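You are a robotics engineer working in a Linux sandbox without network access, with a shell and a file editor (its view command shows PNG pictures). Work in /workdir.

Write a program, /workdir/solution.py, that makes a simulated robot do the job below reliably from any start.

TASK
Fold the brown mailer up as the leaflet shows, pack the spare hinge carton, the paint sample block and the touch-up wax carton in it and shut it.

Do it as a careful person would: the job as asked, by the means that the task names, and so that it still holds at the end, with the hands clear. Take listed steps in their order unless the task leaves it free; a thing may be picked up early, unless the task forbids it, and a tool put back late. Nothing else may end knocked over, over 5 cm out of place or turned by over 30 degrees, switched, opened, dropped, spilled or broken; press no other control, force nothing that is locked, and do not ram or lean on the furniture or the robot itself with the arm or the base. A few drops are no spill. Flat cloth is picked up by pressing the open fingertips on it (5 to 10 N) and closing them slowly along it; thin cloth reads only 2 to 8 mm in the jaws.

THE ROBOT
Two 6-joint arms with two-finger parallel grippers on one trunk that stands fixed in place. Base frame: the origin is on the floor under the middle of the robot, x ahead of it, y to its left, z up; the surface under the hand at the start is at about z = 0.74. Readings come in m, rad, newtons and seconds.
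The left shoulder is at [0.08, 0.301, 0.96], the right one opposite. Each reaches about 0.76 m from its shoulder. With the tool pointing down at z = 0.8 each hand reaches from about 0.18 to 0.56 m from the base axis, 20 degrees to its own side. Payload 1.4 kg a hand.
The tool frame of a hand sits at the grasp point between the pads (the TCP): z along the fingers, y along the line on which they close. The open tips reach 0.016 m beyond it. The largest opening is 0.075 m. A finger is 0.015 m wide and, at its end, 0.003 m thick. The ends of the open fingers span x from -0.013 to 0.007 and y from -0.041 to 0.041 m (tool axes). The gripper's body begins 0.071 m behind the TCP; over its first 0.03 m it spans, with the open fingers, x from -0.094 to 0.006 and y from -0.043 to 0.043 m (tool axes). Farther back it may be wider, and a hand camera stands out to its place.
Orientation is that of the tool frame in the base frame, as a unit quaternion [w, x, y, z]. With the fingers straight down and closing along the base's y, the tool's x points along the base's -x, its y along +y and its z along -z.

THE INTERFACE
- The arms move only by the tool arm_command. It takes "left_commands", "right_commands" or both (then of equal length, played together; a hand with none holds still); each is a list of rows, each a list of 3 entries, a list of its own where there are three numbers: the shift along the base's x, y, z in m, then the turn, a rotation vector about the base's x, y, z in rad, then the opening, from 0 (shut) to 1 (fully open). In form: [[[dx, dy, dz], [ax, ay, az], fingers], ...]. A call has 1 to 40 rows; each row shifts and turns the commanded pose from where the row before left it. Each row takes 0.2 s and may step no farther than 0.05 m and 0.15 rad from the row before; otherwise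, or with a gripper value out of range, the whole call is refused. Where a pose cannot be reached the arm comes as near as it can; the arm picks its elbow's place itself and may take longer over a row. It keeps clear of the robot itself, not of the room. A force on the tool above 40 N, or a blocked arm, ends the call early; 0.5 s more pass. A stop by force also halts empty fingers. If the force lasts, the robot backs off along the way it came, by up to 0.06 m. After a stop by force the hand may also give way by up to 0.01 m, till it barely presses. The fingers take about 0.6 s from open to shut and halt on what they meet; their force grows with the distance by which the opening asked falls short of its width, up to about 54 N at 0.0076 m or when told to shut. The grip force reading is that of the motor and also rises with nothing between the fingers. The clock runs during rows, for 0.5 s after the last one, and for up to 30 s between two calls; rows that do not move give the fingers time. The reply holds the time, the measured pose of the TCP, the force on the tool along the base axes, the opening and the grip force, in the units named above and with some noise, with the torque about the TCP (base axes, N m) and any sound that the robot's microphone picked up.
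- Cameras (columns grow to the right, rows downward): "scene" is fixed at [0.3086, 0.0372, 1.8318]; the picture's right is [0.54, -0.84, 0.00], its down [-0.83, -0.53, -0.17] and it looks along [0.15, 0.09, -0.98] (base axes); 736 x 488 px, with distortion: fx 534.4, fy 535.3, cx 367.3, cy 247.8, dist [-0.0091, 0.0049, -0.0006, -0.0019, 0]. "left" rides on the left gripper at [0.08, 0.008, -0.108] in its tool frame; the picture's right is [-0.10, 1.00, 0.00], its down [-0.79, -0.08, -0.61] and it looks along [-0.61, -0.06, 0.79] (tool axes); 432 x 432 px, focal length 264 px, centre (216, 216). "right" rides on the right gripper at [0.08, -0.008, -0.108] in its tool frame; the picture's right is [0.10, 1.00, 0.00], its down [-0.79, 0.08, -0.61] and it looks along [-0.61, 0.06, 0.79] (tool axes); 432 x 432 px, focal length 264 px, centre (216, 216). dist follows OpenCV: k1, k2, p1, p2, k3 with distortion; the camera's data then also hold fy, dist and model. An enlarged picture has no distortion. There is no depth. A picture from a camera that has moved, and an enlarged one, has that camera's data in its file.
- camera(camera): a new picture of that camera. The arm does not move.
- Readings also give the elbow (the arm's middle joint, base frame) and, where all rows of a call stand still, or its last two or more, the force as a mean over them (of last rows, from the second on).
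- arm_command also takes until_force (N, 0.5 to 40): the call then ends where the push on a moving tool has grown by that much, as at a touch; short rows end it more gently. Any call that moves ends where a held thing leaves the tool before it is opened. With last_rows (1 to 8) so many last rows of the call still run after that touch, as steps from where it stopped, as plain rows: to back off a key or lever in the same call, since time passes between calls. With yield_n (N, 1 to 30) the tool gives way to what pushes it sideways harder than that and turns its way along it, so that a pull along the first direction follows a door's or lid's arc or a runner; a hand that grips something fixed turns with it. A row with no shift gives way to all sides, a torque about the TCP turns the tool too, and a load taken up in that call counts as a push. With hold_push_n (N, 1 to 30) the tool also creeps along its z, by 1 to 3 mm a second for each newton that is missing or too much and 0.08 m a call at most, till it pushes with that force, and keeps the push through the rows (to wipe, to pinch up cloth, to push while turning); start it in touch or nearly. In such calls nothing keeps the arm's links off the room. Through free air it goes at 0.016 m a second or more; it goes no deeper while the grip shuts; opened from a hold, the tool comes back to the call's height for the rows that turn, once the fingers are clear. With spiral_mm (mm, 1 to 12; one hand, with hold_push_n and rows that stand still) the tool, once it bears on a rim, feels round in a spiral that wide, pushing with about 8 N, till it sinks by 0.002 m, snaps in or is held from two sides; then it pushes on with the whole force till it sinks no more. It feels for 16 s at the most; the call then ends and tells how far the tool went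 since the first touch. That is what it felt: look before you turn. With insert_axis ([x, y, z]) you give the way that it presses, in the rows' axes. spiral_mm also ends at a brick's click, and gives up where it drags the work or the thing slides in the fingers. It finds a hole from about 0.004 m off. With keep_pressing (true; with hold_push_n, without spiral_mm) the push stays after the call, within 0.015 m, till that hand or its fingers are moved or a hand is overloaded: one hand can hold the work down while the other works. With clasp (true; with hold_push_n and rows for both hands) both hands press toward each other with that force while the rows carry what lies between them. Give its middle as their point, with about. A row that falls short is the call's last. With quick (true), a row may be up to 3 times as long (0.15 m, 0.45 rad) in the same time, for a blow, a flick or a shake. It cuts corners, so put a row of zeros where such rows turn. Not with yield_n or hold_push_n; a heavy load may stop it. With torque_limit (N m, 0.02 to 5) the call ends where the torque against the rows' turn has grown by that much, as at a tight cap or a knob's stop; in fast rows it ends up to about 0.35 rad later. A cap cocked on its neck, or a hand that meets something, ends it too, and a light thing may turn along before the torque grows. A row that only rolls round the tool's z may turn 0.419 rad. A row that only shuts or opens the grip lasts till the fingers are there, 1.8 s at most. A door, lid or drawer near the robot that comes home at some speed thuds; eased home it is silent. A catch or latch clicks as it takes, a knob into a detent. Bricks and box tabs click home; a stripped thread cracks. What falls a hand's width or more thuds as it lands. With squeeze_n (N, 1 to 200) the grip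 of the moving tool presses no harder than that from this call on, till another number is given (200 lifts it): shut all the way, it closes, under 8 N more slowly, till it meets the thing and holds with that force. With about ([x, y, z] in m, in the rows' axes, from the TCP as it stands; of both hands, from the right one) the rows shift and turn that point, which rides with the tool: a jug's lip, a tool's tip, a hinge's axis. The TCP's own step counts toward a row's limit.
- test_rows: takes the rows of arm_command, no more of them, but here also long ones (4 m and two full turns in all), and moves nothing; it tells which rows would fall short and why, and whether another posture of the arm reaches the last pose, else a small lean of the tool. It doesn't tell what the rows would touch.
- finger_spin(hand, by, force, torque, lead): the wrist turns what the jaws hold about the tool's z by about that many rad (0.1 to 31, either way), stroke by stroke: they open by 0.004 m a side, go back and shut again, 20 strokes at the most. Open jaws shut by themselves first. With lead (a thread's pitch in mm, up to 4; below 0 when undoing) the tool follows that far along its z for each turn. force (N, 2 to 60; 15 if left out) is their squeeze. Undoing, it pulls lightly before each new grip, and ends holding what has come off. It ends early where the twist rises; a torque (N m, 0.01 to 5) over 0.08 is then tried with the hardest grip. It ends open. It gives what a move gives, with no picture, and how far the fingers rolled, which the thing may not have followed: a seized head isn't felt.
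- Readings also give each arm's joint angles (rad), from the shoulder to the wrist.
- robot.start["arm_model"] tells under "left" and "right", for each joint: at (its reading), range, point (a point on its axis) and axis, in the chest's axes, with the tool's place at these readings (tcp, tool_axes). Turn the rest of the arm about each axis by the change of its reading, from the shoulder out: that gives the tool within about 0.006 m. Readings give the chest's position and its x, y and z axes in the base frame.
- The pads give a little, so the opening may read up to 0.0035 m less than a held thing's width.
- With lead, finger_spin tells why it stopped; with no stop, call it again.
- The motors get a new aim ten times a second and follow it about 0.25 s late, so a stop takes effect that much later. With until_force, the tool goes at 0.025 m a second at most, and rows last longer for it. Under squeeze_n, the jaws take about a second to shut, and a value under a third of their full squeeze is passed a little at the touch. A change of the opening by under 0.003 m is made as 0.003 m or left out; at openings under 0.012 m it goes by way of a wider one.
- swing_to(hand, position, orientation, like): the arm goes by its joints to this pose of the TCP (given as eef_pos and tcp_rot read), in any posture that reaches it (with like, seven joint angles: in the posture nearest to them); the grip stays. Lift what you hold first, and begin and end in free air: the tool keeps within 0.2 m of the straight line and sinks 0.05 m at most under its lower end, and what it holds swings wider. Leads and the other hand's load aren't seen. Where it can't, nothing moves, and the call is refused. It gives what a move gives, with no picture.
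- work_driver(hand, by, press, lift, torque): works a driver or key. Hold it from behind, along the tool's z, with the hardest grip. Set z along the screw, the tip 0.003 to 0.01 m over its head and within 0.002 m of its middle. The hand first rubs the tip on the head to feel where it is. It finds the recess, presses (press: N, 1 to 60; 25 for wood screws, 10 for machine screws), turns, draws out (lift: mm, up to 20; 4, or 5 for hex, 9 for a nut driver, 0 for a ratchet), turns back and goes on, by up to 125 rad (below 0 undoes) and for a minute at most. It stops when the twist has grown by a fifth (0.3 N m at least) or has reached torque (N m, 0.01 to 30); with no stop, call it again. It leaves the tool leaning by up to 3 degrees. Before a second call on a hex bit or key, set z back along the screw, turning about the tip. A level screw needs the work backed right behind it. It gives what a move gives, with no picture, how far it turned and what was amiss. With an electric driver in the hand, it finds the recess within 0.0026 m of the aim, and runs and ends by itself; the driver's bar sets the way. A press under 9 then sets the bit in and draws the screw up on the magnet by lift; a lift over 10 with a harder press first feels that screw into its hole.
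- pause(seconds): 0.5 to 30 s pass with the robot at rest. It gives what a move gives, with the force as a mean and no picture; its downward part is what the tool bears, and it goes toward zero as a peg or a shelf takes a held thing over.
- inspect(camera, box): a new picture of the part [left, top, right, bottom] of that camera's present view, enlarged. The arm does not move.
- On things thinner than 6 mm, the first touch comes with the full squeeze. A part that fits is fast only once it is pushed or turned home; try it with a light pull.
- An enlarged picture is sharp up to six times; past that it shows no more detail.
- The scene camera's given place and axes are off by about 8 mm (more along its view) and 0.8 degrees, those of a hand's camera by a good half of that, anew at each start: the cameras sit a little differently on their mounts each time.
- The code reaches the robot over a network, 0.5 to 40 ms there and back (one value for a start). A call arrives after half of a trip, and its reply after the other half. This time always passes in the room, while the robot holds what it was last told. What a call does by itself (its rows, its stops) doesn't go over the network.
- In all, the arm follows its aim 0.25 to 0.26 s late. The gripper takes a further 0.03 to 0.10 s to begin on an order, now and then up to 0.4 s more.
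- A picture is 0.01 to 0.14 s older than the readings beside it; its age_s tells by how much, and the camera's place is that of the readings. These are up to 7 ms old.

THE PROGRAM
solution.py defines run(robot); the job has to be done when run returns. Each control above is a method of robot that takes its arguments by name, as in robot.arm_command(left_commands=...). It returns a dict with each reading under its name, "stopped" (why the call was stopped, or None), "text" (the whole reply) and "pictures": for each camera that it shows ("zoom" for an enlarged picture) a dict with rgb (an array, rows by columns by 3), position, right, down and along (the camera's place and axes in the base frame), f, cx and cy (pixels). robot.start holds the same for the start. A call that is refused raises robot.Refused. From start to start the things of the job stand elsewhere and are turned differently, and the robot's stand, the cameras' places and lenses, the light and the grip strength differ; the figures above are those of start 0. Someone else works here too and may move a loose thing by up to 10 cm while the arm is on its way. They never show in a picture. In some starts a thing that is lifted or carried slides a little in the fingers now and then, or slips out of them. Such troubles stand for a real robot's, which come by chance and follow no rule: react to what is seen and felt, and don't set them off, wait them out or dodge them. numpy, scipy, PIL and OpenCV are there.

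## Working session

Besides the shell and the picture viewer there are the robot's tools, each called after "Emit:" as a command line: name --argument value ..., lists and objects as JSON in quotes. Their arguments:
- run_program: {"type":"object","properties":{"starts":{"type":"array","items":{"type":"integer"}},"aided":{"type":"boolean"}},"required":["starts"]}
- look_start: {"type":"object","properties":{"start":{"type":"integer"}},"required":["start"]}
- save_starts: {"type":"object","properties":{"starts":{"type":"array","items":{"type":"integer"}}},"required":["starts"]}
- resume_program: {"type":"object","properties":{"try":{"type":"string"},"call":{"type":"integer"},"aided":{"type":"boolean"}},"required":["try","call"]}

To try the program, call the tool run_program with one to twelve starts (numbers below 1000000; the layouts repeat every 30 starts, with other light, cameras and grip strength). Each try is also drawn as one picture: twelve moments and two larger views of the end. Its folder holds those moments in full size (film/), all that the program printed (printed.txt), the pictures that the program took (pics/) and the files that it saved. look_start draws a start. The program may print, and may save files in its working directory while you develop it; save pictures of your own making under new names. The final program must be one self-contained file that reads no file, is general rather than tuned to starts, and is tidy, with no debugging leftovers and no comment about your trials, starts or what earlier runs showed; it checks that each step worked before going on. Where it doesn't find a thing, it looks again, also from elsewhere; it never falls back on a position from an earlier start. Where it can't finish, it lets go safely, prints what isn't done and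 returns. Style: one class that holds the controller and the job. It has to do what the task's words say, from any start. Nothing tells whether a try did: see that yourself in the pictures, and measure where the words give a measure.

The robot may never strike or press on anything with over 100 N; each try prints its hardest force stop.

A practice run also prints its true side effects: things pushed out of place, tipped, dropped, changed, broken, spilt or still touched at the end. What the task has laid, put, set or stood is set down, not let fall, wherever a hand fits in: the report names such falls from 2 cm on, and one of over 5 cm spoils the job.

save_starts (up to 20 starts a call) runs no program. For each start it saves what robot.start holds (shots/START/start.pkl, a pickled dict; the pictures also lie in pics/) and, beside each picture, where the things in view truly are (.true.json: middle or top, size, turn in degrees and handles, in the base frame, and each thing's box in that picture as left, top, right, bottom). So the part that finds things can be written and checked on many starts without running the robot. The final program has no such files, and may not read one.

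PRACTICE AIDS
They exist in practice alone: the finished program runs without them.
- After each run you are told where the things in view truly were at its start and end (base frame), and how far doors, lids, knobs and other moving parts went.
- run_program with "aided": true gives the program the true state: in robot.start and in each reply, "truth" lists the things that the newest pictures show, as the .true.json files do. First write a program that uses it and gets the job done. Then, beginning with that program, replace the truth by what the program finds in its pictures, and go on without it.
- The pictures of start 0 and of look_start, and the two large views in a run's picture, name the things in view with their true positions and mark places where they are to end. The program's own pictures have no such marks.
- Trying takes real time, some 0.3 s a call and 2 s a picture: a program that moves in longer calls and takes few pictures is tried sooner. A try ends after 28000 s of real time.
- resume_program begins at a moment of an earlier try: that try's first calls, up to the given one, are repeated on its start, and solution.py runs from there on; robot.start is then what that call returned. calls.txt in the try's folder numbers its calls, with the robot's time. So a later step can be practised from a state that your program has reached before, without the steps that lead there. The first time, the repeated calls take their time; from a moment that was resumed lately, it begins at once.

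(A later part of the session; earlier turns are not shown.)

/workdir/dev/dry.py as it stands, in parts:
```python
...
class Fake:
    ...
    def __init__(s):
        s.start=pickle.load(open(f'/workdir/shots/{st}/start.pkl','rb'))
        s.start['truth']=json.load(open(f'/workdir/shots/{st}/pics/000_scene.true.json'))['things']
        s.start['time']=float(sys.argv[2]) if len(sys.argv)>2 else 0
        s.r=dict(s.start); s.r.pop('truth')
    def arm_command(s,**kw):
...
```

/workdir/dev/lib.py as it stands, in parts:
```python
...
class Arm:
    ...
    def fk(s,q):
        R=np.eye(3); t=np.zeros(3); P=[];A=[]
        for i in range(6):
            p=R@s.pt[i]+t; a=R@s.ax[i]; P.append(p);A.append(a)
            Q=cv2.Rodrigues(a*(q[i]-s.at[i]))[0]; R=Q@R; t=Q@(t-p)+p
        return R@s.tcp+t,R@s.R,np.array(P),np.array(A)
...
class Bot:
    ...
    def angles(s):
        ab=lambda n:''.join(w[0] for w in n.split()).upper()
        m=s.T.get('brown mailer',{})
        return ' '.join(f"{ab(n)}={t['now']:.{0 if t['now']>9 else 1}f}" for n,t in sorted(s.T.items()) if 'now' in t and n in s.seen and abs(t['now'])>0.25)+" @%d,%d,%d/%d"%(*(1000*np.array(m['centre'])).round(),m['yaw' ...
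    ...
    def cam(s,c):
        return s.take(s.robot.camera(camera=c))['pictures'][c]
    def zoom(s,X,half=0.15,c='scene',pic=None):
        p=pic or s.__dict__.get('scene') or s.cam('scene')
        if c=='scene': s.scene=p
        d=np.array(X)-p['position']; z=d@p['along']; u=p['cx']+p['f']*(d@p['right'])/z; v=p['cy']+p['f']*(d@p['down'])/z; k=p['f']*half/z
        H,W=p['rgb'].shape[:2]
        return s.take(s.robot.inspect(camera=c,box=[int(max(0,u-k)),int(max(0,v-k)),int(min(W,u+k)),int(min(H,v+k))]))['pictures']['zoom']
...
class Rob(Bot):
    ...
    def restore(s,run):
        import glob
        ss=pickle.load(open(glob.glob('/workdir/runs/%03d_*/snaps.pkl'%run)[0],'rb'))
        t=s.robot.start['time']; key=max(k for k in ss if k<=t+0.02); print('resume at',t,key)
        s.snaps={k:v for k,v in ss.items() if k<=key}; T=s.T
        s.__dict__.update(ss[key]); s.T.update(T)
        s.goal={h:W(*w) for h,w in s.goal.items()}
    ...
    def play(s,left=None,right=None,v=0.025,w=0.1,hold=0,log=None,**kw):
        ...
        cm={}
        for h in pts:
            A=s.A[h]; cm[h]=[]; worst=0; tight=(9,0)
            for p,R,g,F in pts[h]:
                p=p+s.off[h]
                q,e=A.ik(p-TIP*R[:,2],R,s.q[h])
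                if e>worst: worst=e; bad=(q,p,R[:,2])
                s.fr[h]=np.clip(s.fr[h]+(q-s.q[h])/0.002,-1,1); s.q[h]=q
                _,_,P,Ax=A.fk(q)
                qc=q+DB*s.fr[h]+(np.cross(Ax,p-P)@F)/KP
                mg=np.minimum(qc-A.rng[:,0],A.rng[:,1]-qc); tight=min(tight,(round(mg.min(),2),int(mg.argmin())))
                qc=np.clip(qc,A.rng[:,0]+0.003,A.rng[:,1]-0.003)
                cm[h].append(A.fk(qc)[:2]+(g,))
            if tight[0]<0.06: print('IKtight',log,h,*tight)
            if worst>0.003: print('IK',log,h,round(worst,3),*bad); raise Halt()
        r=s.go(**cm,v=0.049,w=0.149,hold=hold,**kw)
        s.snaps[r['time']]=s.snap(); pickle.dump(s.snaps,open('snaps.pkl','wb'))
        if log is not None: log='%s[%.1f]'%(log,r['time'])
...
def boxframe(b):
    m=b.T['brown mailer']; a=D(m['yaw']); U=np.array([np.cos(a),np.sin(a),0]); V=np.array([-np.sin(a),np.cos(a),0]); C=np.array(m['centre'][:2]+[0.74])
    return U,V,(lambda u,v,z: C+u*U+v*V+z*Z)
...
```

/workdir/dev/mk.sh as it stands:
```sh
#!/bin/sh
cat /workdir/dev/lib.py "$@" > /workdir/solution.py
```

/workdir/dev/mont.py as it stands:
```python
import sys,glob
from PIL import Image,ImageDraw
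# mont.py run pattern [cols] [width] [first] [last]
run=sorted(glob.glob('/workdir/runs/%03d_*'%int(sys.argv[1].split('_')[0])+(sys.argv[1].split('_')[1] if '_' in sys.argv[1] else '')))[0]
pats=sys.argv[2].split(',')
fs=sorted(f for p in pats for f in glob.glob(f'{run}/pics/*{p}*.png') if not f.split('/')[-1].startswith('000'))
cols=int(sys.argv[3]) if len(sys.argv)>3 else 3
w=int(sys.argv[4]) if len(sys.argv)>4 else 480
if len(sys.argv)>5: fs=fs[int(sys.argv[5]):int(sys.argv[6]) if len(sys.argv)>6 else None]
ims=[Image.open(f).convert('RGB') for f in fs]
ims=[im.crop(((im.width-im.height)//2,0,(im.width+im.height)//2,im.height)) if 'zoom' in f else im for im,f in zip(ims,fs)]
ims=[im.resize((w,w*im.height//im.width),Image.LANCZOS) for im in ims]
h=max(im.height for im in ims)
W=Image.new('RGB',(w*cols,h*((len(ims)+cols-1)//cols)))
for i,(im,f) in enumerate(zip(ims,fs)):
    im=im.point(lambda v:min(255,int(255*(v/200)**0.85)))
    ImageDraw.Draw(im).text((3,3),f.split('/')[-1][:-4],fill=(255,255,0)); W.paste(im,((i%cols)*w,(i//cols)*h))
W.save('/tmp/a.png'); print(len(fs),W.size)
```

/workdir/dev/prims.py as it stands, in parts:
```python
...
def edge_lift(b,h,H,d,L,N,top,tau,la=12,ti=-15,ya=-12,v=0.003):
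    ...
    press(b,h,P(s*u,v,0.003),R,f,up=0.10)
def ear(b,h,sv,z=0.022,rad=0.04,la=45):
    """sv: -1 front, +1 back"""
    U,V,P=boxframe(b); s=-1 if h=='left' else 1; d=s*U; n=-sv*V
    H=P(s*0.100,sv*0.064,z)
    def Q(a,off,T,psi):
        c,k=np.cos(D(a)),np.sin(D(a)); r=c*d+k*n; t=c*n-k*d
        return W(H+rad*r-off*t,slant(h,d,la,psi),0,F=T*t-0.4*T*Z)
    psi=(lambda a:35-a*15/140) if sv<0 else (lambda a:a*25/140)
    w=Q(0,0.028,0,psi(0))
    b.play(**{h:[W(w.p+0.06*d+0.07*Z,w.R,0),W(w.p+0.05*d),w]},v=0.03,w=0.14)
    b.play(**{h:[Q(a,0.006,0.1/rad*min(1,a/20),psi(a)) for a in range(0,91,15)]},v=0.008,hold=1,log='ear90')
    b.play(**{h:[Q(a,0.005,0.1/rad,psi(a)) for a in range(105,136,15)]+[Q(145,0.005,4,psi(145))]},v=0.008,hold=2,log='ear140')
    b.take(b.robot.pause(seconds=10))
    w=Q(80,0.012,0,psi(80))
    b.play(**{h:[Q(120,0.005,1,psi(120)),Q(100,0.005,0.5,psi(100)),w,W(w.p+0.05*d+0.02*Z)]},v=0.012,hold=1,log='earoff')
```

```bash
cd /workdir
python3 - <<'E'
import pickle,re,numpy as np
np.set_printoptions(precision=3,suppress=True)
for y,z,R,t in pickle.load(open('runs/045_start16/body.pkl','rb')):
    m=re.search(r'\(row (\d+): ([^;]*); short by ([\d.]+)',t)
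    if not m: print(y,z,'ok'); continue
    x=0.38-0.01*(int(m[1])-1)+float(m[3]); tip=np.array([x,y,z])
    f=lambda *p: tip+R@(np.array(p)-[0,0,0.016])
    print(m[1],m[2][-14:],'tip',tip,'cam',f(0.088,-0.008,-0.12),'body',f(-0.044,0,-0.085),'wr',f(-0.044,0,-0.235))
E
```

```text
23 e robot's body tip [ 0.172 -0.14   0.76 ] cam [ 0.084 -0.148  0.896] body [ 0.216 -0.14   0.861] wr [ 0.216 -0.14   1.011]
9 e robot's body tip [ 0.309 -0.14   0.76 ] cam [ 0.18  -0.148  0.858] body [ 0.316 -0.14   0.87 ] wr [ 0.264 -0.14   1.011]
7 e robot's body tip [ 0.333 -0.14   0.76 ] cam [ 0.178 -0.148  0.808] body [ 0.302 -0.14   0.866] wr [ 0.205 -0.14   0.981]
13 e robot's body tip [ 0.266 -0.14   0.76 ] cam [ 0.178 -0.242  0.851] body [ 0.31  -0.211  0.831] wr [ 0.31  -0.317  0.937]
10 e robot's body tip [ 0.296 -0.14   0.76 ] cam [ 0.178 -0.206  0.851] body [ 0.313 -0.222  0.831] wr [ 0.277 -0.322  0.937]
9 e robot's body tip [ 0.309 -0.14   0.76 ] cam [ 0.179 -0.173  0.851] body [ 0.304 -0.224  0.831] wr [ 0.243 -0.311  0.937]
19 e robot's body tip [ 0.211 -0.14   0.76 ] cam [ 0.219 -0.228  0.896] body [ 0.211 -0.096  0.861] wr [ 0.211 -0.096  1.011]
19 e robot's body tip [ 0.209 -0.14   0.76 ] cam [ 0.186 -0.055  0.896] body [ 0.217 -0.183  0.861] wr [ 0.217 -0.183  1.011]
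19 e robot's body tip [ 0.211 -0.14   0.76 ] cam [ 0.219 -0.284  0.834] body [ 0.211 -0.152  0.869] wr [ 0.211 -0.227  0.999]
13 e robot's body tip [ 0.267 -0.14   0.76 ] cam [ 0.179 -0.267  0.81 ] body [ 0.311 -0.232  0.803] wr [ 0.311 -0.367  0.866]
19 e robot's body tip [ 0.204 -0.3    0.76 ] cam [ 0.116 -0.308  0.896] body [ 0.248 -0.3    0.861] wr [ 0.248 -0.3    1.011]
9 e robot's body tip [ 0.308 -0.3    0.76 ] cam [ 0.179 -0.308  0.858] body [ 0.315 -0.3    0.87 ] wr [ 0.263 -0.3    1.011]
7 e robot's body tip [ 0.333 -0.3    0.76 ] cam [ 0.178 -0.308  0.808] body [ 0.302 -0.3    0.866] wr [ 0.205 -0.3    0.981]
13 e robot's body tip [ 0.266 -0.3    0.76 ] cam [ 0.178 -0.402  0.851] body [ 0.31  -0.371  0.831] wr [ 0.31  -0.477  0.937]
10 e robot's body tip [ 0.295 -0.3    0.76 ] cam [ 0.177 -0.366  0.851] body [ 0.312 -0.382  0.831] wr [ 0.276 -0.482  0.937]
9 e robot's body tip [ 0.309 -0.3    0.76 ] cam [ 0.179 -0.333  0.851] body [ 0.304 -0.384  0.831] wr [ 0.243 -0.471  0.937]
19 e robot's body tip [ 0.211 -0.3    0.76 ] cam [ 0.219 -0.388  0.896] body [ 0.211 -0.256  0.861] wr [ 0.211 -0.256  1.011]
19 e robot's body tip [ 0.209 -0.3    0.76 ] cam [ 0.186 -0.215  0.896] body [ 0.217 -0.343  0.861] wr [ 0.217 -0.343  1.011]
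19 e robot's body tip [ 0.21 -0.3   0.76] cam [ 0.218 -0.444  0.834] body [ 0.21  -0.312  0.869] wr [ 0.21  -0.387  0.999]
13 e robot's body tip [ 0.267 -0.3    0.76 ] cam [ 0.179 -0.427  0.81 ] body [ 0.311 -0.392  0.803] wr [ 0.311 -0.527  0.866]
23 e robot's body tip [ 0.172 -0.14   0.85 ] cam [ 0.084 -0.148  0.986] body [ 0.216 -0.14   0.951] wr [ 0.216 -0.14   1.101]
22 e robot's body tip [ 0.174 -0.14   0.85 ] cam [ 0.045 -0.148  0.948] body [ 0.181 -0.14   0.96 ] wr [ 0.129 -0.14   1.101]
22 e robot's body tip [ 0.179 -0.14   0.85 ] cam [ 0.024 -0.148  0.898] body [ 0.148 -0.14   0.956] wr [ 0.051 -0.14   1.071]
20 e robot's body tip [ 0.195 -0.14   0.85 ] cam [ 0.107 -0.242  0.941] body [ 0.239 -0.211  0.921] wr [ 0.239 -0.317  1.027]
21 e robot's body tip [ 0.188 -0.14   0.85 ] cam [ 0.07  -0.206  0.941] body [ 0.205 -0.222  0.921] wr [ 0.169 -0.322  1.027]
20 e robot's body tip [ 0.199 -0.14   0.85 ] cam [ 0.069 -0.173  0.941] body [ 0.194 -0.224  0.921] wr [ 0.133 -0.311  1.027]
21 e robot's body tip [ 0.188 -0.14   0.85 ] cam [ 0.196 -0.228  0.986] body [ 0.188 -0.096  0.951] wr [ 0.188 -0.096  1.101]
20  the shoulder) tip [ 0.202 -0.14   0.85 ] cam [ 0.179 -0.055  0.986] body [ 0.21  -0.183  0.951] wr [ 0.21  -0.183  1.101]
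21 e robot's body tip [ 0.189 -0.14   0.85 ] cam [ 0.197 -0.284  0.924] body [ 0.189 -0.152  0.959] wr [ 0.189 -0.227  1.089]
20 e robot's body tip [ 0.2  -0.14  0.85] cam [ 0.112 -0.267  0.9  ] body [ 0.244 -0.232  0.893] wr [ 0.244 -0.367  0.956]
23 e robot's body tip [ 0.173 -0.05   0.8  ] cam [ 0.085 -0.058  0.936] body [ 0.217 -0.05   0.901] wr [ 0.217 -0.05   1.051]
21 e robot's body tip [ 0.193 -0.05   0.8  ] cam [ 0.064 -0.058  0.898] body [ 0.2  -0.05  0.91] wr [ 0.148 -0.05   1.051]
7 e robot's body tip [ 0.332 -0.05   0.8  ] cam [ 0.177 -0.058  0.848] body [ 0.301 -0.05   0.906] wr [ 0.204 -0.05   1.021]
23 e robot's body tip [ 0.173 -0.05   0.8  ] cam [ 0.085 -0.152  0.891] body [ 0.217 -0.121  0.871] wr [ 0.217 -0.227  0.977]
20 e robot's body tip [ 0.201 -0.05   0.8  ] cam [ 0.083 -0.116  0.891] body [ 0.218 -0.132  0.871] wr [ 0.182 -0.232  0.977]
18 e robot's body tip [ 0.221 -0.05   0.8  ] cam [ 0.091 -0.083  0.891] body [ 0.216 -0.134  0.871] wr [ 0.155 -0.221  0.977]
7  the other arm tip [ 0.33 -0.05  0.8 ] cam [ 0.338 -0.138  0.936] body [ 0.33  -0.006  0.901] wr [ 0.33  -0.006  1.051]
8  the shoulder) tip [ 0.317 -0.05   0.8  ] cam [0.294 0.035 0.936] body [ 0.325 -0.093  0.901] wr [ 0.325 -0.093  1.051]
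19 e robot's body tip [ 0.209 -0.05   0.8  ] cam [ 0.217 -0.194  0.874] body [ 0.209 -0.062  0.909] wr [ 0.209 -0.137  1.039]
13 e robot's body tip [ 0.266 -0.05   0.8  ] cam [ 0.178 -0.177  0.85 ] body [ 0.31  -0.142  0.843] wr [ 0.31  -0.277  0.906]
-0.2 0.95 ok
-0.2 0.95 ok
27  the shoulder) tip [ 0.13 -0.2   0.95] cam [-0.025 -0.208  0.998] body [ 0.099 -0.2    1.056] wr [ 0.002 -0.2    1.171]
20 e robot's body tip [ 0.198 -0.2    0.95 ] cam [ 0.11  -0.302  1.041] body [ 0.242 -0.271  1.021] wr [ 0.242 -0.377  1.127]
20 e robot's body tip [ 0.197 -0.2    0.95 ] cam [ 0.079 -0.266  1.041] body [ 0.214 -0.282  1.021] wr [ 0.178 -0.382  1.127]
24 e robot's body tip [ 0.161 -0.2    0.95 ] cam [ 0.031 -0.233  1.041] body [ 0.156 -0.284  1.021] wr [ 0.095 -0.371  1.127]
-0.2 0.95 ok
27  the shoulder) tip [ 0.126 -0.2    0.95 ] cam [ 0.103 -0.115  1.086] body [ 0.134 -0.243  1.051] wr [ 0.134 -0.243  1.201]
-0.2 0.95 ok
17 e robot's body tip [ 0.23 -0.2   0.95] cam [ 0.142 -0.327  1.   ] body [ 0.274 -0.292  0.993] wr [ 0.274 -0.427  1.056]
```

```bash
cd /workdir
python3 - <<'E'
s=open('/workdir/dev/lib.py').read()
s=s.replace("                _,_,P,Ax=A.fk(q)\n","                _,_,P,Ax=A.fk(q); c=p+R@[0.088,0,-0.136]\n                if max(c[0]-0.195,c[2]-0.9)<0 or p[0]<0.23: tight=min(tight,(-1,round(c[0],3)))\n")
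open('/workdir/dev/lib.py','w').write(s)
s=open('/workdir/dev/prims.py').read()
s=s.replace("psi=(lambda a:35-a*15/140) if sv<0","psi=(lambda a:10+a*10/140) if sv<0").replace("rad=0.04,la=45","rad=0.04,la=40").replace("w=Q(0,0.028,0,psi(0))","w=Q(0,0.032,0,psi(0))")
s=s.replace("H=P(s*0.100,sv*0.064,z)","H=P(s*0.100,sv*0.067,z)")
open('/workdir/dev/prims.py','w').write(s)
E
cat > dev/g8.py <<'E'
def main(robot):
    b=Rob(robot); b.restore(44); U,V,P=boxframe(b); L,R='left','right'
    ear(b,R,-1); b.cam('right'); ear(b,R,1); b.cam('right')
    U,V,P=boxframe(b)
    H=P(0.172,0,0)
    edge_lift(b,R,P(0.172,-0.015,0),U,0.066,9,45,0.2)
    b.cam('right')
    b.zoom(P(0,0.0,0),0.3); print(b.angles())
E
sh dev/mk.sh dev/prims.py dev/g8.py; python3 dev/dry.py 16 167.6
```

```text
4 lines; IKtight None right -0.02 2 IK None right 0.161 [ 0.2182  1.4842  0.0349  1.5359  1.3183 -1.2432] [ 0.629 -0.17   0.832] [-0.633   0.1116 -0.766 ] halted | last: ['resume at 16', 'IKtight None', 'IK None righ', 'halted']
```

```bash
cd /workdir; sed -i "s/^        s.r=dict(s.start); s.r.pop('truth')/        s.r=dict(s.start); s.r.pop('truth')\n        if s.start['time']: s.start['truth']=[]/" dev/dry.py; python3 dev/dry.py 16 167.6
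```

```text
13 lines; | last: ['a30[201.9] r', 'a45[203.8] r', 'off[205.9] r', ' @421,-3,741']
```

Emit:
resume_program --try "044_start16" --call 59 --aided true

```text
start 16: the program ran to its end; ended at 228 s after 22 calls; force stops 0; side effects: spares is still touched; picture: runs/046_start16/film.png
truly, at the start (base frame, m): brown mailer middle [0.429, -0.071, 0.741], turned 0.0 degrees; spare hinge carton middle [0.408, 0.501, 0.75], turned -63.0 degrees; brown mailer inside top [0.429, -0.067, 0.743], turned 0.0 degrees; paint sample block middle [0.252, 0.528, 0.748], turned -93.0 degrees; touch-up wax carton middle [0.399, -0.301, 0.749], turned 15.0 degrees; brown mailer left wall top middle [0.257, -0.071, 0.741], turned to 0.0 degrees (shut 90.0, open 0.0); brown mailer left outer wall middle [0.293, -0.071, 0.741], turned to 0.0 degrees (shut 90.0, open 0.0); brown mailer left inner wall middle [0.222, -0.071, 0.741], turned to 0.0 degrees (shut 90.0, open 0.0); brown mailer left back ear middle [0.301, 0.021, 0.741], turned to 0.0 degrees (shut 90.0, open 0.0); brown mailer left front ear middle [0.302, -0.164, 0.741], turned to -0.0 degrees (shut 90.0, open 0.0); brown mailer back wall middle [0.429, 0.023, 0.741], turned to -0.0 degrees (shut 90.0, open 0.0); brown mailer left lid wing middle [0.312, 0.116, 0.741], turned to 0.0 degrees (shut 90.0, open 0.0); brown mailer front wall middle [0.429, -0.165, 0.741], turned to 0.0 degrees (shut 90.0, open 0.0); brown mailer lid middle [0.429, 0.115, 0.741], turned to -0.0 degrees (shut 90.0, open 0.0); brown mailer right outer wall middle [0.565, -0.071, 0.741], turned to 0.0 degrees (shut 90.0, open 0.0); brown mailer right back ear middle [0.556, 0.022, 0.741], turned to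 0.0 degrees (shut 90.0, open 0.0)
truly, at the end (base frame, m): brown mailer middle [0.424, -0.002, 0.741], turned -92.0 degrees; spare hinge carton middle [0.408, 0.501, 0.75], turned -63.0 degrees; brown mailer inside top [0.428, -0.002, 0.743], turned -92.0 degrees; paint sample block middle [0.252, 0.528, 0.748], turned -93.0 degrees; touch-up wax carton middle [0.322, -0.439, 0.749], turned 9.0 degrees; brown mailer front wall middle [0.352, 0.0, 0.772], turned to 70.9 degrees (shut 90.0, open 0.0); brown mailer left outer wall middle [0.428, 0.134, 0.742], turned to 0.4 degrees (shut 90.0, open 0.0); brown mailer right inner wall middle [0.417, -0.209, 0.742], turned to 1.1 degrees (shut 90.0, open 0.0); brown mailer left front ear middle [0.356, 0.128, 0.771], turned to -1.0 degrees (shut 90.0, open 0.0); brown mailer right wall top middle [0.418, -0.174, 0.742], turned to -1.4 degrees (shut 90.0, open 0.0); brown mailer back wall middle [0.498, -0.004, 0.771], turned to 66.5 degrees (shut 90.0, open 0.0); brown mailer left wall top middle [0.429, 0.17, 0.742], turned to 0.0 degrees (shut 90.0, open 0.0); brown mailer left back ear middle [0.502, 0.123, 0.77], turned to -1.1 degrees (shut 90.0, open 0.0); brown mailer right outer wall middle [0.42, -0.138, 0.742], turned to 0.4 degrees (shut 90.0, open 0.0); brown mailer left inner wall middle [0.43, 0.205, 0.742], turned to -0.0 degrees (shut 90.0, open 0.0); brown mailer right front ear middle [0.375, -0.094, 0.78], turned to 103.1 degrees (shut 90.0, open 0.0)
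truly, parts that move: brown mailer left wall top turns from 90 (shut) to 0 (open) degrees: 0 at the start, 0 to 0 on the way, 0 at the end; brown mailer left outer wall turns from 90 (shut) to 0 (open) degrees: 0 at the start, 0 to 0.5 on the way, 0.4 at the end; brown mailer left inner wall turns from 90 (shut) to 0 (open) degrees: 0 at the start, 0 to 0 on the way, -0 at the end; brown mailer left back ear turns from 90 (shut) to 0 (open) degrees: 0 at the start, -1.1 to 0 on the way, -1.1 at the end; brown mailer left front ear turns from 90 (shut) to 0 (open) degrees: -0 at the start, -1 to -0 on the way, -1 at the end; brown mailer back wall turns from 90 (shut) to 0 (open) degrees: -0 at the start, -0 to 81.6 on the way, 66.5 at the end; brown mailer left lid wing turns from 90 (shut) to 0 (open) degrees: 0 at the start, 0 to 0 on the way, -0 at the end; brown mailer front wall turns from 90 (shut) to 0 (open) degrees: 0 at the start, 0 to 88.5 on the way, 70.9 at the end
resume at 167.6 167.6
ear90[174.2] r: e[-4  4  0] F[-3 -2  2] BW=73 FW=88 LBE=-1.1 LFE=-1.0 LOW=0.5 RBE=-1.0 RFE=79 @421,-3,741/-94
ear140[176.6] r: e[-18   2  -6] F[ 4 -1 -1] BW=73 FW=71 LBE=-1.1 LFE=-1.0 LOW=0.5 RBE=-1.0 RFE=172 @421,-3,741/-94
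earoff[190.0] r: e[-1  1 -1] F[-1  1 -2] BW=73 FW=71 LBE=-1.1 LFE=-1.0 LOW=0.5 RBE=-1.0 RFE=103 @421,-3,741/-94
ear90[196.5] r: e[-7  6 -4] F[ 3 -1 -2] BW=82 FW=71 LBE=-1.1 LFE=-1.0 LOW=0.5 RBE=86 RFE=103 @421,-3,741/-94
ear140[198.9] r: e[ 9 -4 -3] F[-4 -4  1] BW=70 FW=71 LBE=-1.1 LFE=-1.0 LOW=0.4 RBE=134 RFE=103 @423,-2,741/-92
earoff[212.4] r: e[ 0  1 -1] F[ 0  1 -2] BW=66 FW=71 LBE=-1.1 LFE=-1.0 LOW=0.4 RBE=84 RFE=103 @424,-2,741/-92
in z0=1.3[219.5] r: e[-4  3  1] F[-3 -7 -1] BW=66 FW=71 LBE=-1.1 LFE=-1.0 LOW=0.4 RBE=84 RFE=103 @424,-2,741/-92
a15[221.6] r: e[-4  3 -1] F[-1 -8 -2] BW=66 FW=71 LBE=-1.1 LFE=-1.0 LOW=0.4 RBE=84 RFE=103 RIW=5.1 ROW=2.0 RWT=5.2 @424,-2,741/-92
a30[223.6] r: e[-4  3 -1] F[-1 -9  0] BW=66 FW=71 LBE=-1.1 LFE=-1.0 LOW=0.4 RBE=84 RFE=103 RIW=14 RWT=14 @424,-2,741/-92
a45[225.5] r: e[-6 37  0] F[ 0  0 -2] BW=66 FW=71 LBE=-1.1 LFE=-1.0 LOW=0.4 RBE=84 RFE=103 RIW=1.1 ROW=0.4 RWT=-1.4 @424,-2,741/-92
off[227.6] r: e[-2  3 -1] F[3 1 0] BW=66 FW=71 LBE=-1.1 LFE=-1.0 LOW=0.4 RFE=103 RIW=1.1 ROW=0.4 RWT=-1.4 @424,-2,741/-92
BW=66 FW=71 LBE=-1.1 LFE=-1.0 LOW=0.4 RFE=103 RIW=1.1 ROW=0.4 RWT=-1.4 @424,-2,741/-92
```

```bash
cd /workdir; python3 dev/mont.py 46 right,zoom,left 4 400
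```

```text
4 (1600, 400)
```

View /tmp/a.png

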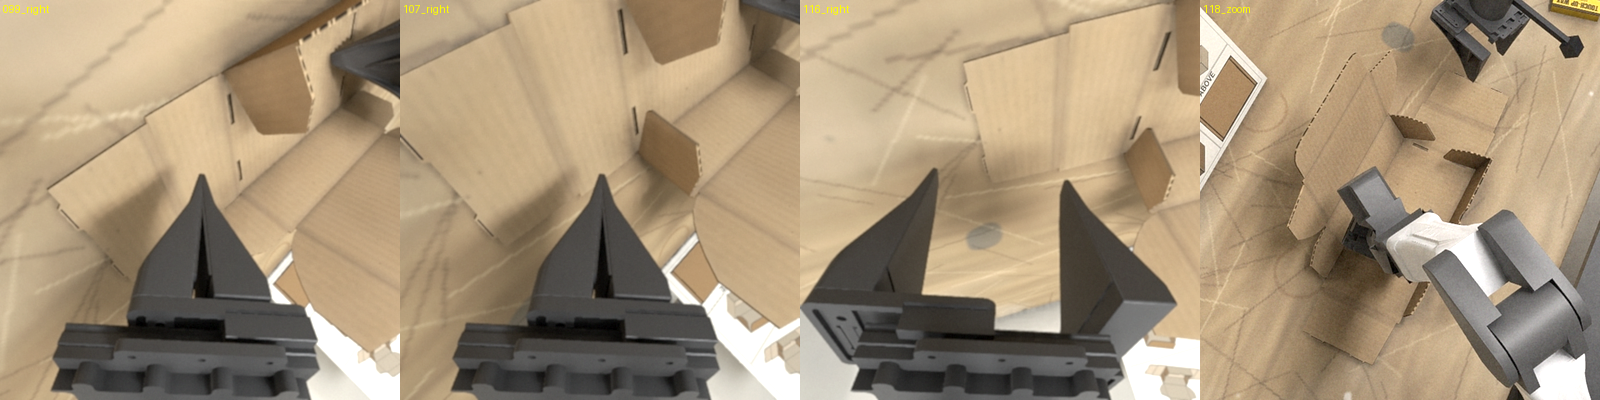

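```bash
cd /workdir && cat dev/lib.py
```

```text
import numpy as np, cv2, json, pickle, math
from scipy.spatial.transform import Rotation as Rot
np.set_printoptions(precision=4,suppress=True,linewidth=200)
def rv(v): return Rot.from_rotvec(v).as_matrix()
def lg(R): return Rot.from_matrix(R).as_rotvec()
def qm(q): return Rot.from_quat([q[1],q[2],q[3],q[0]]).as_matrix()
def unit(v):
    v=np.asarray(v,float); return v/np.linalg.norm(v)
def frame(z,x=None,y=None):
    z=unit(z)
    if x is not None:
        x=unit(np.asarray(x,float)-z*(z@np.asarray(x,float))); y=np.cross(z,x)
    else:
        y=unit(np.asarray(y,float)-z*(z@np.asarray(y,float))); x=np.cross(y,z)
    return np.stack([x,y,z],1)
DOWN=frame([0,0,-1],x=[-1,0,0])
D=np.radians
class Halt(Exception): pass
class Arm:
    def __init__(s,m,chest=(0,0,0.96)):
        s.idx=[0,1,3,4,5,6]
        s.at=np.array(m['at'])[s.idx]; s.rng=np.array(m['range'])[s.idx]
        s.pt=np.array(m['point'])[s.idx]+chest; s.ax=np.array([unit(a) for a in np.array(m['axis'])[s.idx]])
        s.tcp=np.array(m['tcp'])+chest; s.R=Rot.from_matrix(np.array(m['tool_axes']).T).as_matrix()
    def fk(s,q):
        R=np.eye(3); t=np.zeros(3); P=[];A=[]
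        for i in range(6):
            p=R@s.pt[i]+t; a=R@s.ax[i]; P.append(p);A.append(a)
            Q=cv2.Rodrigues(a*(q[i]-s.at[i]))[0]; R=Q@R; t=Q@(t-p)+p
        return R@s.tcp+t,R@s.R,np.array(P),np.array(A)
    def ik(s,p,R,q=None,n=60):
        q=np.array(s.at if q is None else q,float)
        for _ in range(n):
            p0,R0,P,A=s.fk(q); e=np.r_[p-p0,0.2*cv2.Rodrigues(R@R0.T)[0].ravel()]
            if np.linalg.norm(e)<1e-4: break
            J=np.r_[np.cross(A,p0-P).T,0.2*A.T]
            d=np.linalg.solve(J.T@J+1e-4*np.eye(6),J.T@e); d*=min(1,0.4/np.abs(d).max())
            q=np.clip(q+d,s.rng[:,0],s.rng[:,1])
        return q,np.linalg.norm(e)
class Bot:
    def __init__(s,robot):
        s.robot=robot; s.r=robot.start; s.T={}; s.take(robot.start)
        s.cmd={h:s.pose(h) for h in('left','right')}
        s.g={h:min(1,s.r[h+'_gripper_width']/0.075) for h in('left','right')}
    def take(s,r):
        if 'left_eef_pos' in r: s.r=r
        s.seen=set()
        for t in r.get('truth') or []: s.T[t['name'].replace('brown mailer ','')]=t; s.seen.add(t['name'].replace('brown mailer ',''))
        return r
    def pose(s,h): return np.array(s.r[h+'_eef_pos']),qm(s.r[h+'_tcp_rot'])
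    def force(s,h): return np.array(s.r.get(h+'_mean force',s.r[h+'_wrist_force']))
    def angles(s):
        ab=lambda n:''.join(w[0] for w in n.split()).upper()
        m=s.T.get('brown mailer',{})
        return ' '.join(f"{ab(n)}={t['now']:.{0 if t['now']>9 else 1}f}" for n,t in sorted(s.T.items()) if 'now' in t and n in s.seen and abs(t['now'])>0.25)+" @%d,%d,%d/%d"%(*(1000*np.array(m['centre'])).round(),m['yaw'])+(f" t{m['tilt']}" if m['tilt'] else '')
    def go(s,left=None,right=None,v=0.03,w=0.12,hold=0,log=None,**kw):
        """each path: list of (pos,R,grip), None keeps"""
        paths={h:p if isinstance(p,list) else [p] for h,p in(('left',left),('right',right)) if p is not None}
        n=max(len(p) for p in paths.values()); rows={h:[] for h in paths}
        for i in range(n):
            seg={}
            for h,p in paths.items():
                a,b,g=p[i] if i<len(p) else (None,None,None)
                p0,R0=s.cmd[h]; a=p0 if a is None else np.array(a,float); b=R0 if b is None else b
                seg[h]=(a-p0,lg(b@R0.T),s.g[h] if g is None else g); s.cmd[h]=(a,b); s.g[h]=seg[h][2]
            k=max(1,max(math.ceil(max(np.linalg.norm(d)/v,np.linalg.norm(r)/w)-1e-6) for d,r,g in seg.values()))
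            for h,(d,r,g) in seg.items(): rows[h]+=[[(np.round(d*(j+1)/k,4)-np.round(d*j/k,4)).tolist(),(np.round(r*(j+1)/k,4)-np.round(r*j/k,4)).tolist(),float(g)] for j in range(k)]
        for h in rows: rows[h]+=[[[0,0,0],[0,0,0],float(s.g[h])]]*hold
        N=len(next(iter(rows.values())))
        for i in range(0,N,40):
            r=s.take(s.robot.arm_command(**{h+'_commands':x[i:i+40] for h,x in rows.items()},**kw))
            odd={k:x for k,x in r.items() if isinstance(x,str) and k not in('text','stopped')}
            if odd: print('NOTE',odd)
            if r['stopped'] or any('reach' in k for k in odd):
                print('STOP',r['stopped'])
                if 'until_force' not in kw: raise Halt()
                for h in rows: s.cmd[h]=s.pose(h)
                break
        if log is not None:
            print(log,'t=%.1f'%r['time'],*[f"{h[0]}: p{s.pose(h)[0]} e{np.round(1000*(s.pose(h)[0]-s.cmd[h][0]),1)} a{np.round(np.degrees(lg(s.pose(h)[1]@s.cmd[h][1].T)),1)} F{s.force(h)} w{r[h+'_gripper_width']}" for h in rows],s.angles() if s.T else '')
        return r
    def cam(s,c):
        return s.take(s.robot.camera(camera=c))['pictures'][c]
    def zoom(s,X,half=0.15,c='scene',pic=None):
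        p=pic or s.__dict__.get('scene') or s.cam('scene')
        if c=='scene': s.scene=p
        d=np.array(X)-p['position']; z=d@p['along']; u=p['cx']+p['f']*(d@p['right'])/z; v=p['cy']+p['f']*(d@p['down'])/z; k=p['f']*half/z
        H,W=p['rgb'].shape[:2]
        return s.take(s.robot.inspect(camera=c,box=[int(max(0,u-k)),int(max(0,v-k)),int(min(W,u+k)),int(min(H,v+k))]))['pictures']['zoom']
KP=np.array([80,80,80,10,10,10.]); DB=np.array([0.006,0.02,0.016,0.013,0.011,0.010])
Z=np.array([0,0,1.]); TIP=0.016
def model(robot):
    if 'arm_model' in robot.start: return robot.start['arm_model']
    return pickle.load(open('/workdir/shots/0/start.pkl','rb'))['arm_model']
class W:
    """way point of the finger tips"""
    def __init__(s,p=None,R=None,g=None,F=(0,0,0),n=None): s.p,s.R,s.g,s.F,s.n=p,R,g,np.array(F,float),n
class Rob(Bot):
    def __init__(s,robot):
        super().__init__(robot); s.A={h:Arm(model(robot)[h]) for h in('left','right')}
        s.q={h:s.joints(h) for h in s.A}; s.fr={h:np.zeros(6) for h in s.A}
        s.goal={h:W(s.tip(h),s.pose(h)[1],s.g[h]) for h in s.A}; s.off={h:np.zeros(3) for h in s.A}
        s.snaps={}; s.mem={}
    def restore(s,run):
        import glob
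        ss=pickle.load(open(glob.glob('/workdir/runs/%03d_*/snaps.pkl'%run)[0],'rb'))
        t=s.robot.start['time']; key=max(k for k in ss if k<=t+0.02); print('resume at',t,key)
        s.snaps={k:v for k,v in ss.items() if k<=key}; T=s.T
        s.__dict__.update(ss[key]); s.T.update(T)
        s.goal={h:W(*w) for h,w in s.goal.items()}
    def snap(s):
        import copy
        return copy.deepcopy({'q':s.q,'fr':s.fr,'cmd':s.cmd,'g':s.g,'off':s.off,'T':s.T,'mem':s.mem,'goal':{h:(w.p,w.R,w.g,w.F) for h,w in s.goal.items()}})
    def joints(s,h): return np.array(s.r[h+'_joint angles'])[s.A[h].idx]
    def tip(s,h): p,R=s.pose(h); return p+TIP*R[:,2]
    def play(s,left=None,right=None,v=0.025,w=0.1,hold=0,log=None,**kw):
        paths={h:p if isinstance(p,list) else [p] for h,p in(('left',left),('right',right)) if p is not None}
        pts={h:[] for h in paths}
        for i in range(max(len(p) for p in paths.values())):
            seg={}; k=1
            for h,p in paths.items():
                a=s.goal[h]; b=p[i] if i<len(p) else a
                b=W(a.p if b.p is None else np.array(b.p,float),a.R if b.R is None else b.R,a.g if b.g is None else b.g,b.F,b.n if i<len(p) else None)
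                seg[h]=(a,b,lg(b.R@a.R.T)); s.goal[h]=b
                k=max(k,b.n or math.ceil(max(np.linalg.norm(b.p-a.p)/v,np.linalg.norm(seg[h][2])/w)-1e-6))
            for h,(a,b,r) in seg.items():
                for t in np.arange(1,k+1)/k: pts[h].append((a.p+t*(b.p-a.p),rv(t*r)@a.R,b.g,a.F+t*(b.F-a.F)))
        cm={}
        for h in pts:
            A=s.A[h]; cm[h]=[]; worst=0; tight=(9,0)
            for p,R,g,F in pts[h]:
                p=p+s.off[h]
                q,e=A.ik(p-TIP*R[:,2],R,s.q[h])
                if e>worst: worst=e; bad=(q,p,R[:,2])
                s.fr[h]=np.clip(s.fr[h]+(q-s.q[h])/0.002,-1,1); s.q[h]=q
                _,_,P,Ax=A.fk(q); c=p+R@[0.088,0,-0.136]
                if max(c[0]-0.195,c[2]-0.9)<0 or p[0]<0.23: tight=min(tight,(-1,round(c[0],3)))
                qc=q+DB*s.fr[h]+(np.cross(Ax,p-P)@F)/KP
                mg=np.minimum(qc-A.rng[:,0],A.rng[:,1]-qc); tight=min(tight,(round(mg.min(),2),int(mg.argmin())))
                qc=np.clip(qc,A.rng[:,0]+0.003,A.rng[:,1]-0.003)
                cm[h].append(A.fk(qc)[:2]+(g,))
            if tight[0]<0.06: print('IKtight',log,h,*tight)
            if worst>0.003: print('IK',log,h,round(worst,3),*bad); raise Halt()
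        r=s.go(**cm,v=0.049,w=0.149,hold=hold,**kw)
        s.snaps[r['time']]=s.snap(); pickle.dump(s.snaps,open('snaps.pkl','wb'))
        if log is not None: log='%s[%.1f]'%(log,r['time'])
        if log is not None:
            print(log,*[f"{h[0]}: e{np.round(1000*(s.tip(h)-s.goal[h].p-s.off[h])).astype(int)} F{s.force(h).round().astype(int)}"+(f" w{r[h+'_gripper_width']*1000:.1f}" if s.g[h]<0.3 and r[h+'_gripper_width']>0.001 else '') for h in pts],s.angles() if s.T else '')
        return r

def run(robot):
    try: main(robot)
    except Halt: print('halted')

def boxframe(b):
    m=b.T['brown mailer']; a=D(m['yaw']); U=np.array([np.cos(a),np.sin(a),0]); V=np.array([-np.sin(a),np.cos(a),0]); C=np.array(m['centre'][:2]+[0.74])
    return U,V,(lambda u,v,z: C+u*U+v*V+z*Z)
def lean(d,a,x):
    return frame(-Z*np.cos(D(a))-unit(d)*np.sin(D(a)),x=x)
def shift_item(b,h,name,to):
    t=b.T[name]; a=D(t['yaw']); x=np.array([np.cos(a),np.sin(a),0]); base=np.array([0.06,0.3 if h=='left' else -0.3,0])
    c=np.array(t['centre'][:2]+[0.745])
    if x@(base-c)<0: x=-x
    R=frame(-Z,x=x); to=np.array([*to,0.745])
    b.play(**{h:[W(c+0.05*Z,R,1)]}); b.play(**{h:[W(c),W(g=0,n=6)]},v=0.01,squeeze_n=8,log='grip')
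    b.play(**{h:[W(c+0.012*Z),W(to+0.012*Z),W(to),W(g=1,n=4),W(to+0.08*Z)]},v=0.015,log='put')
```

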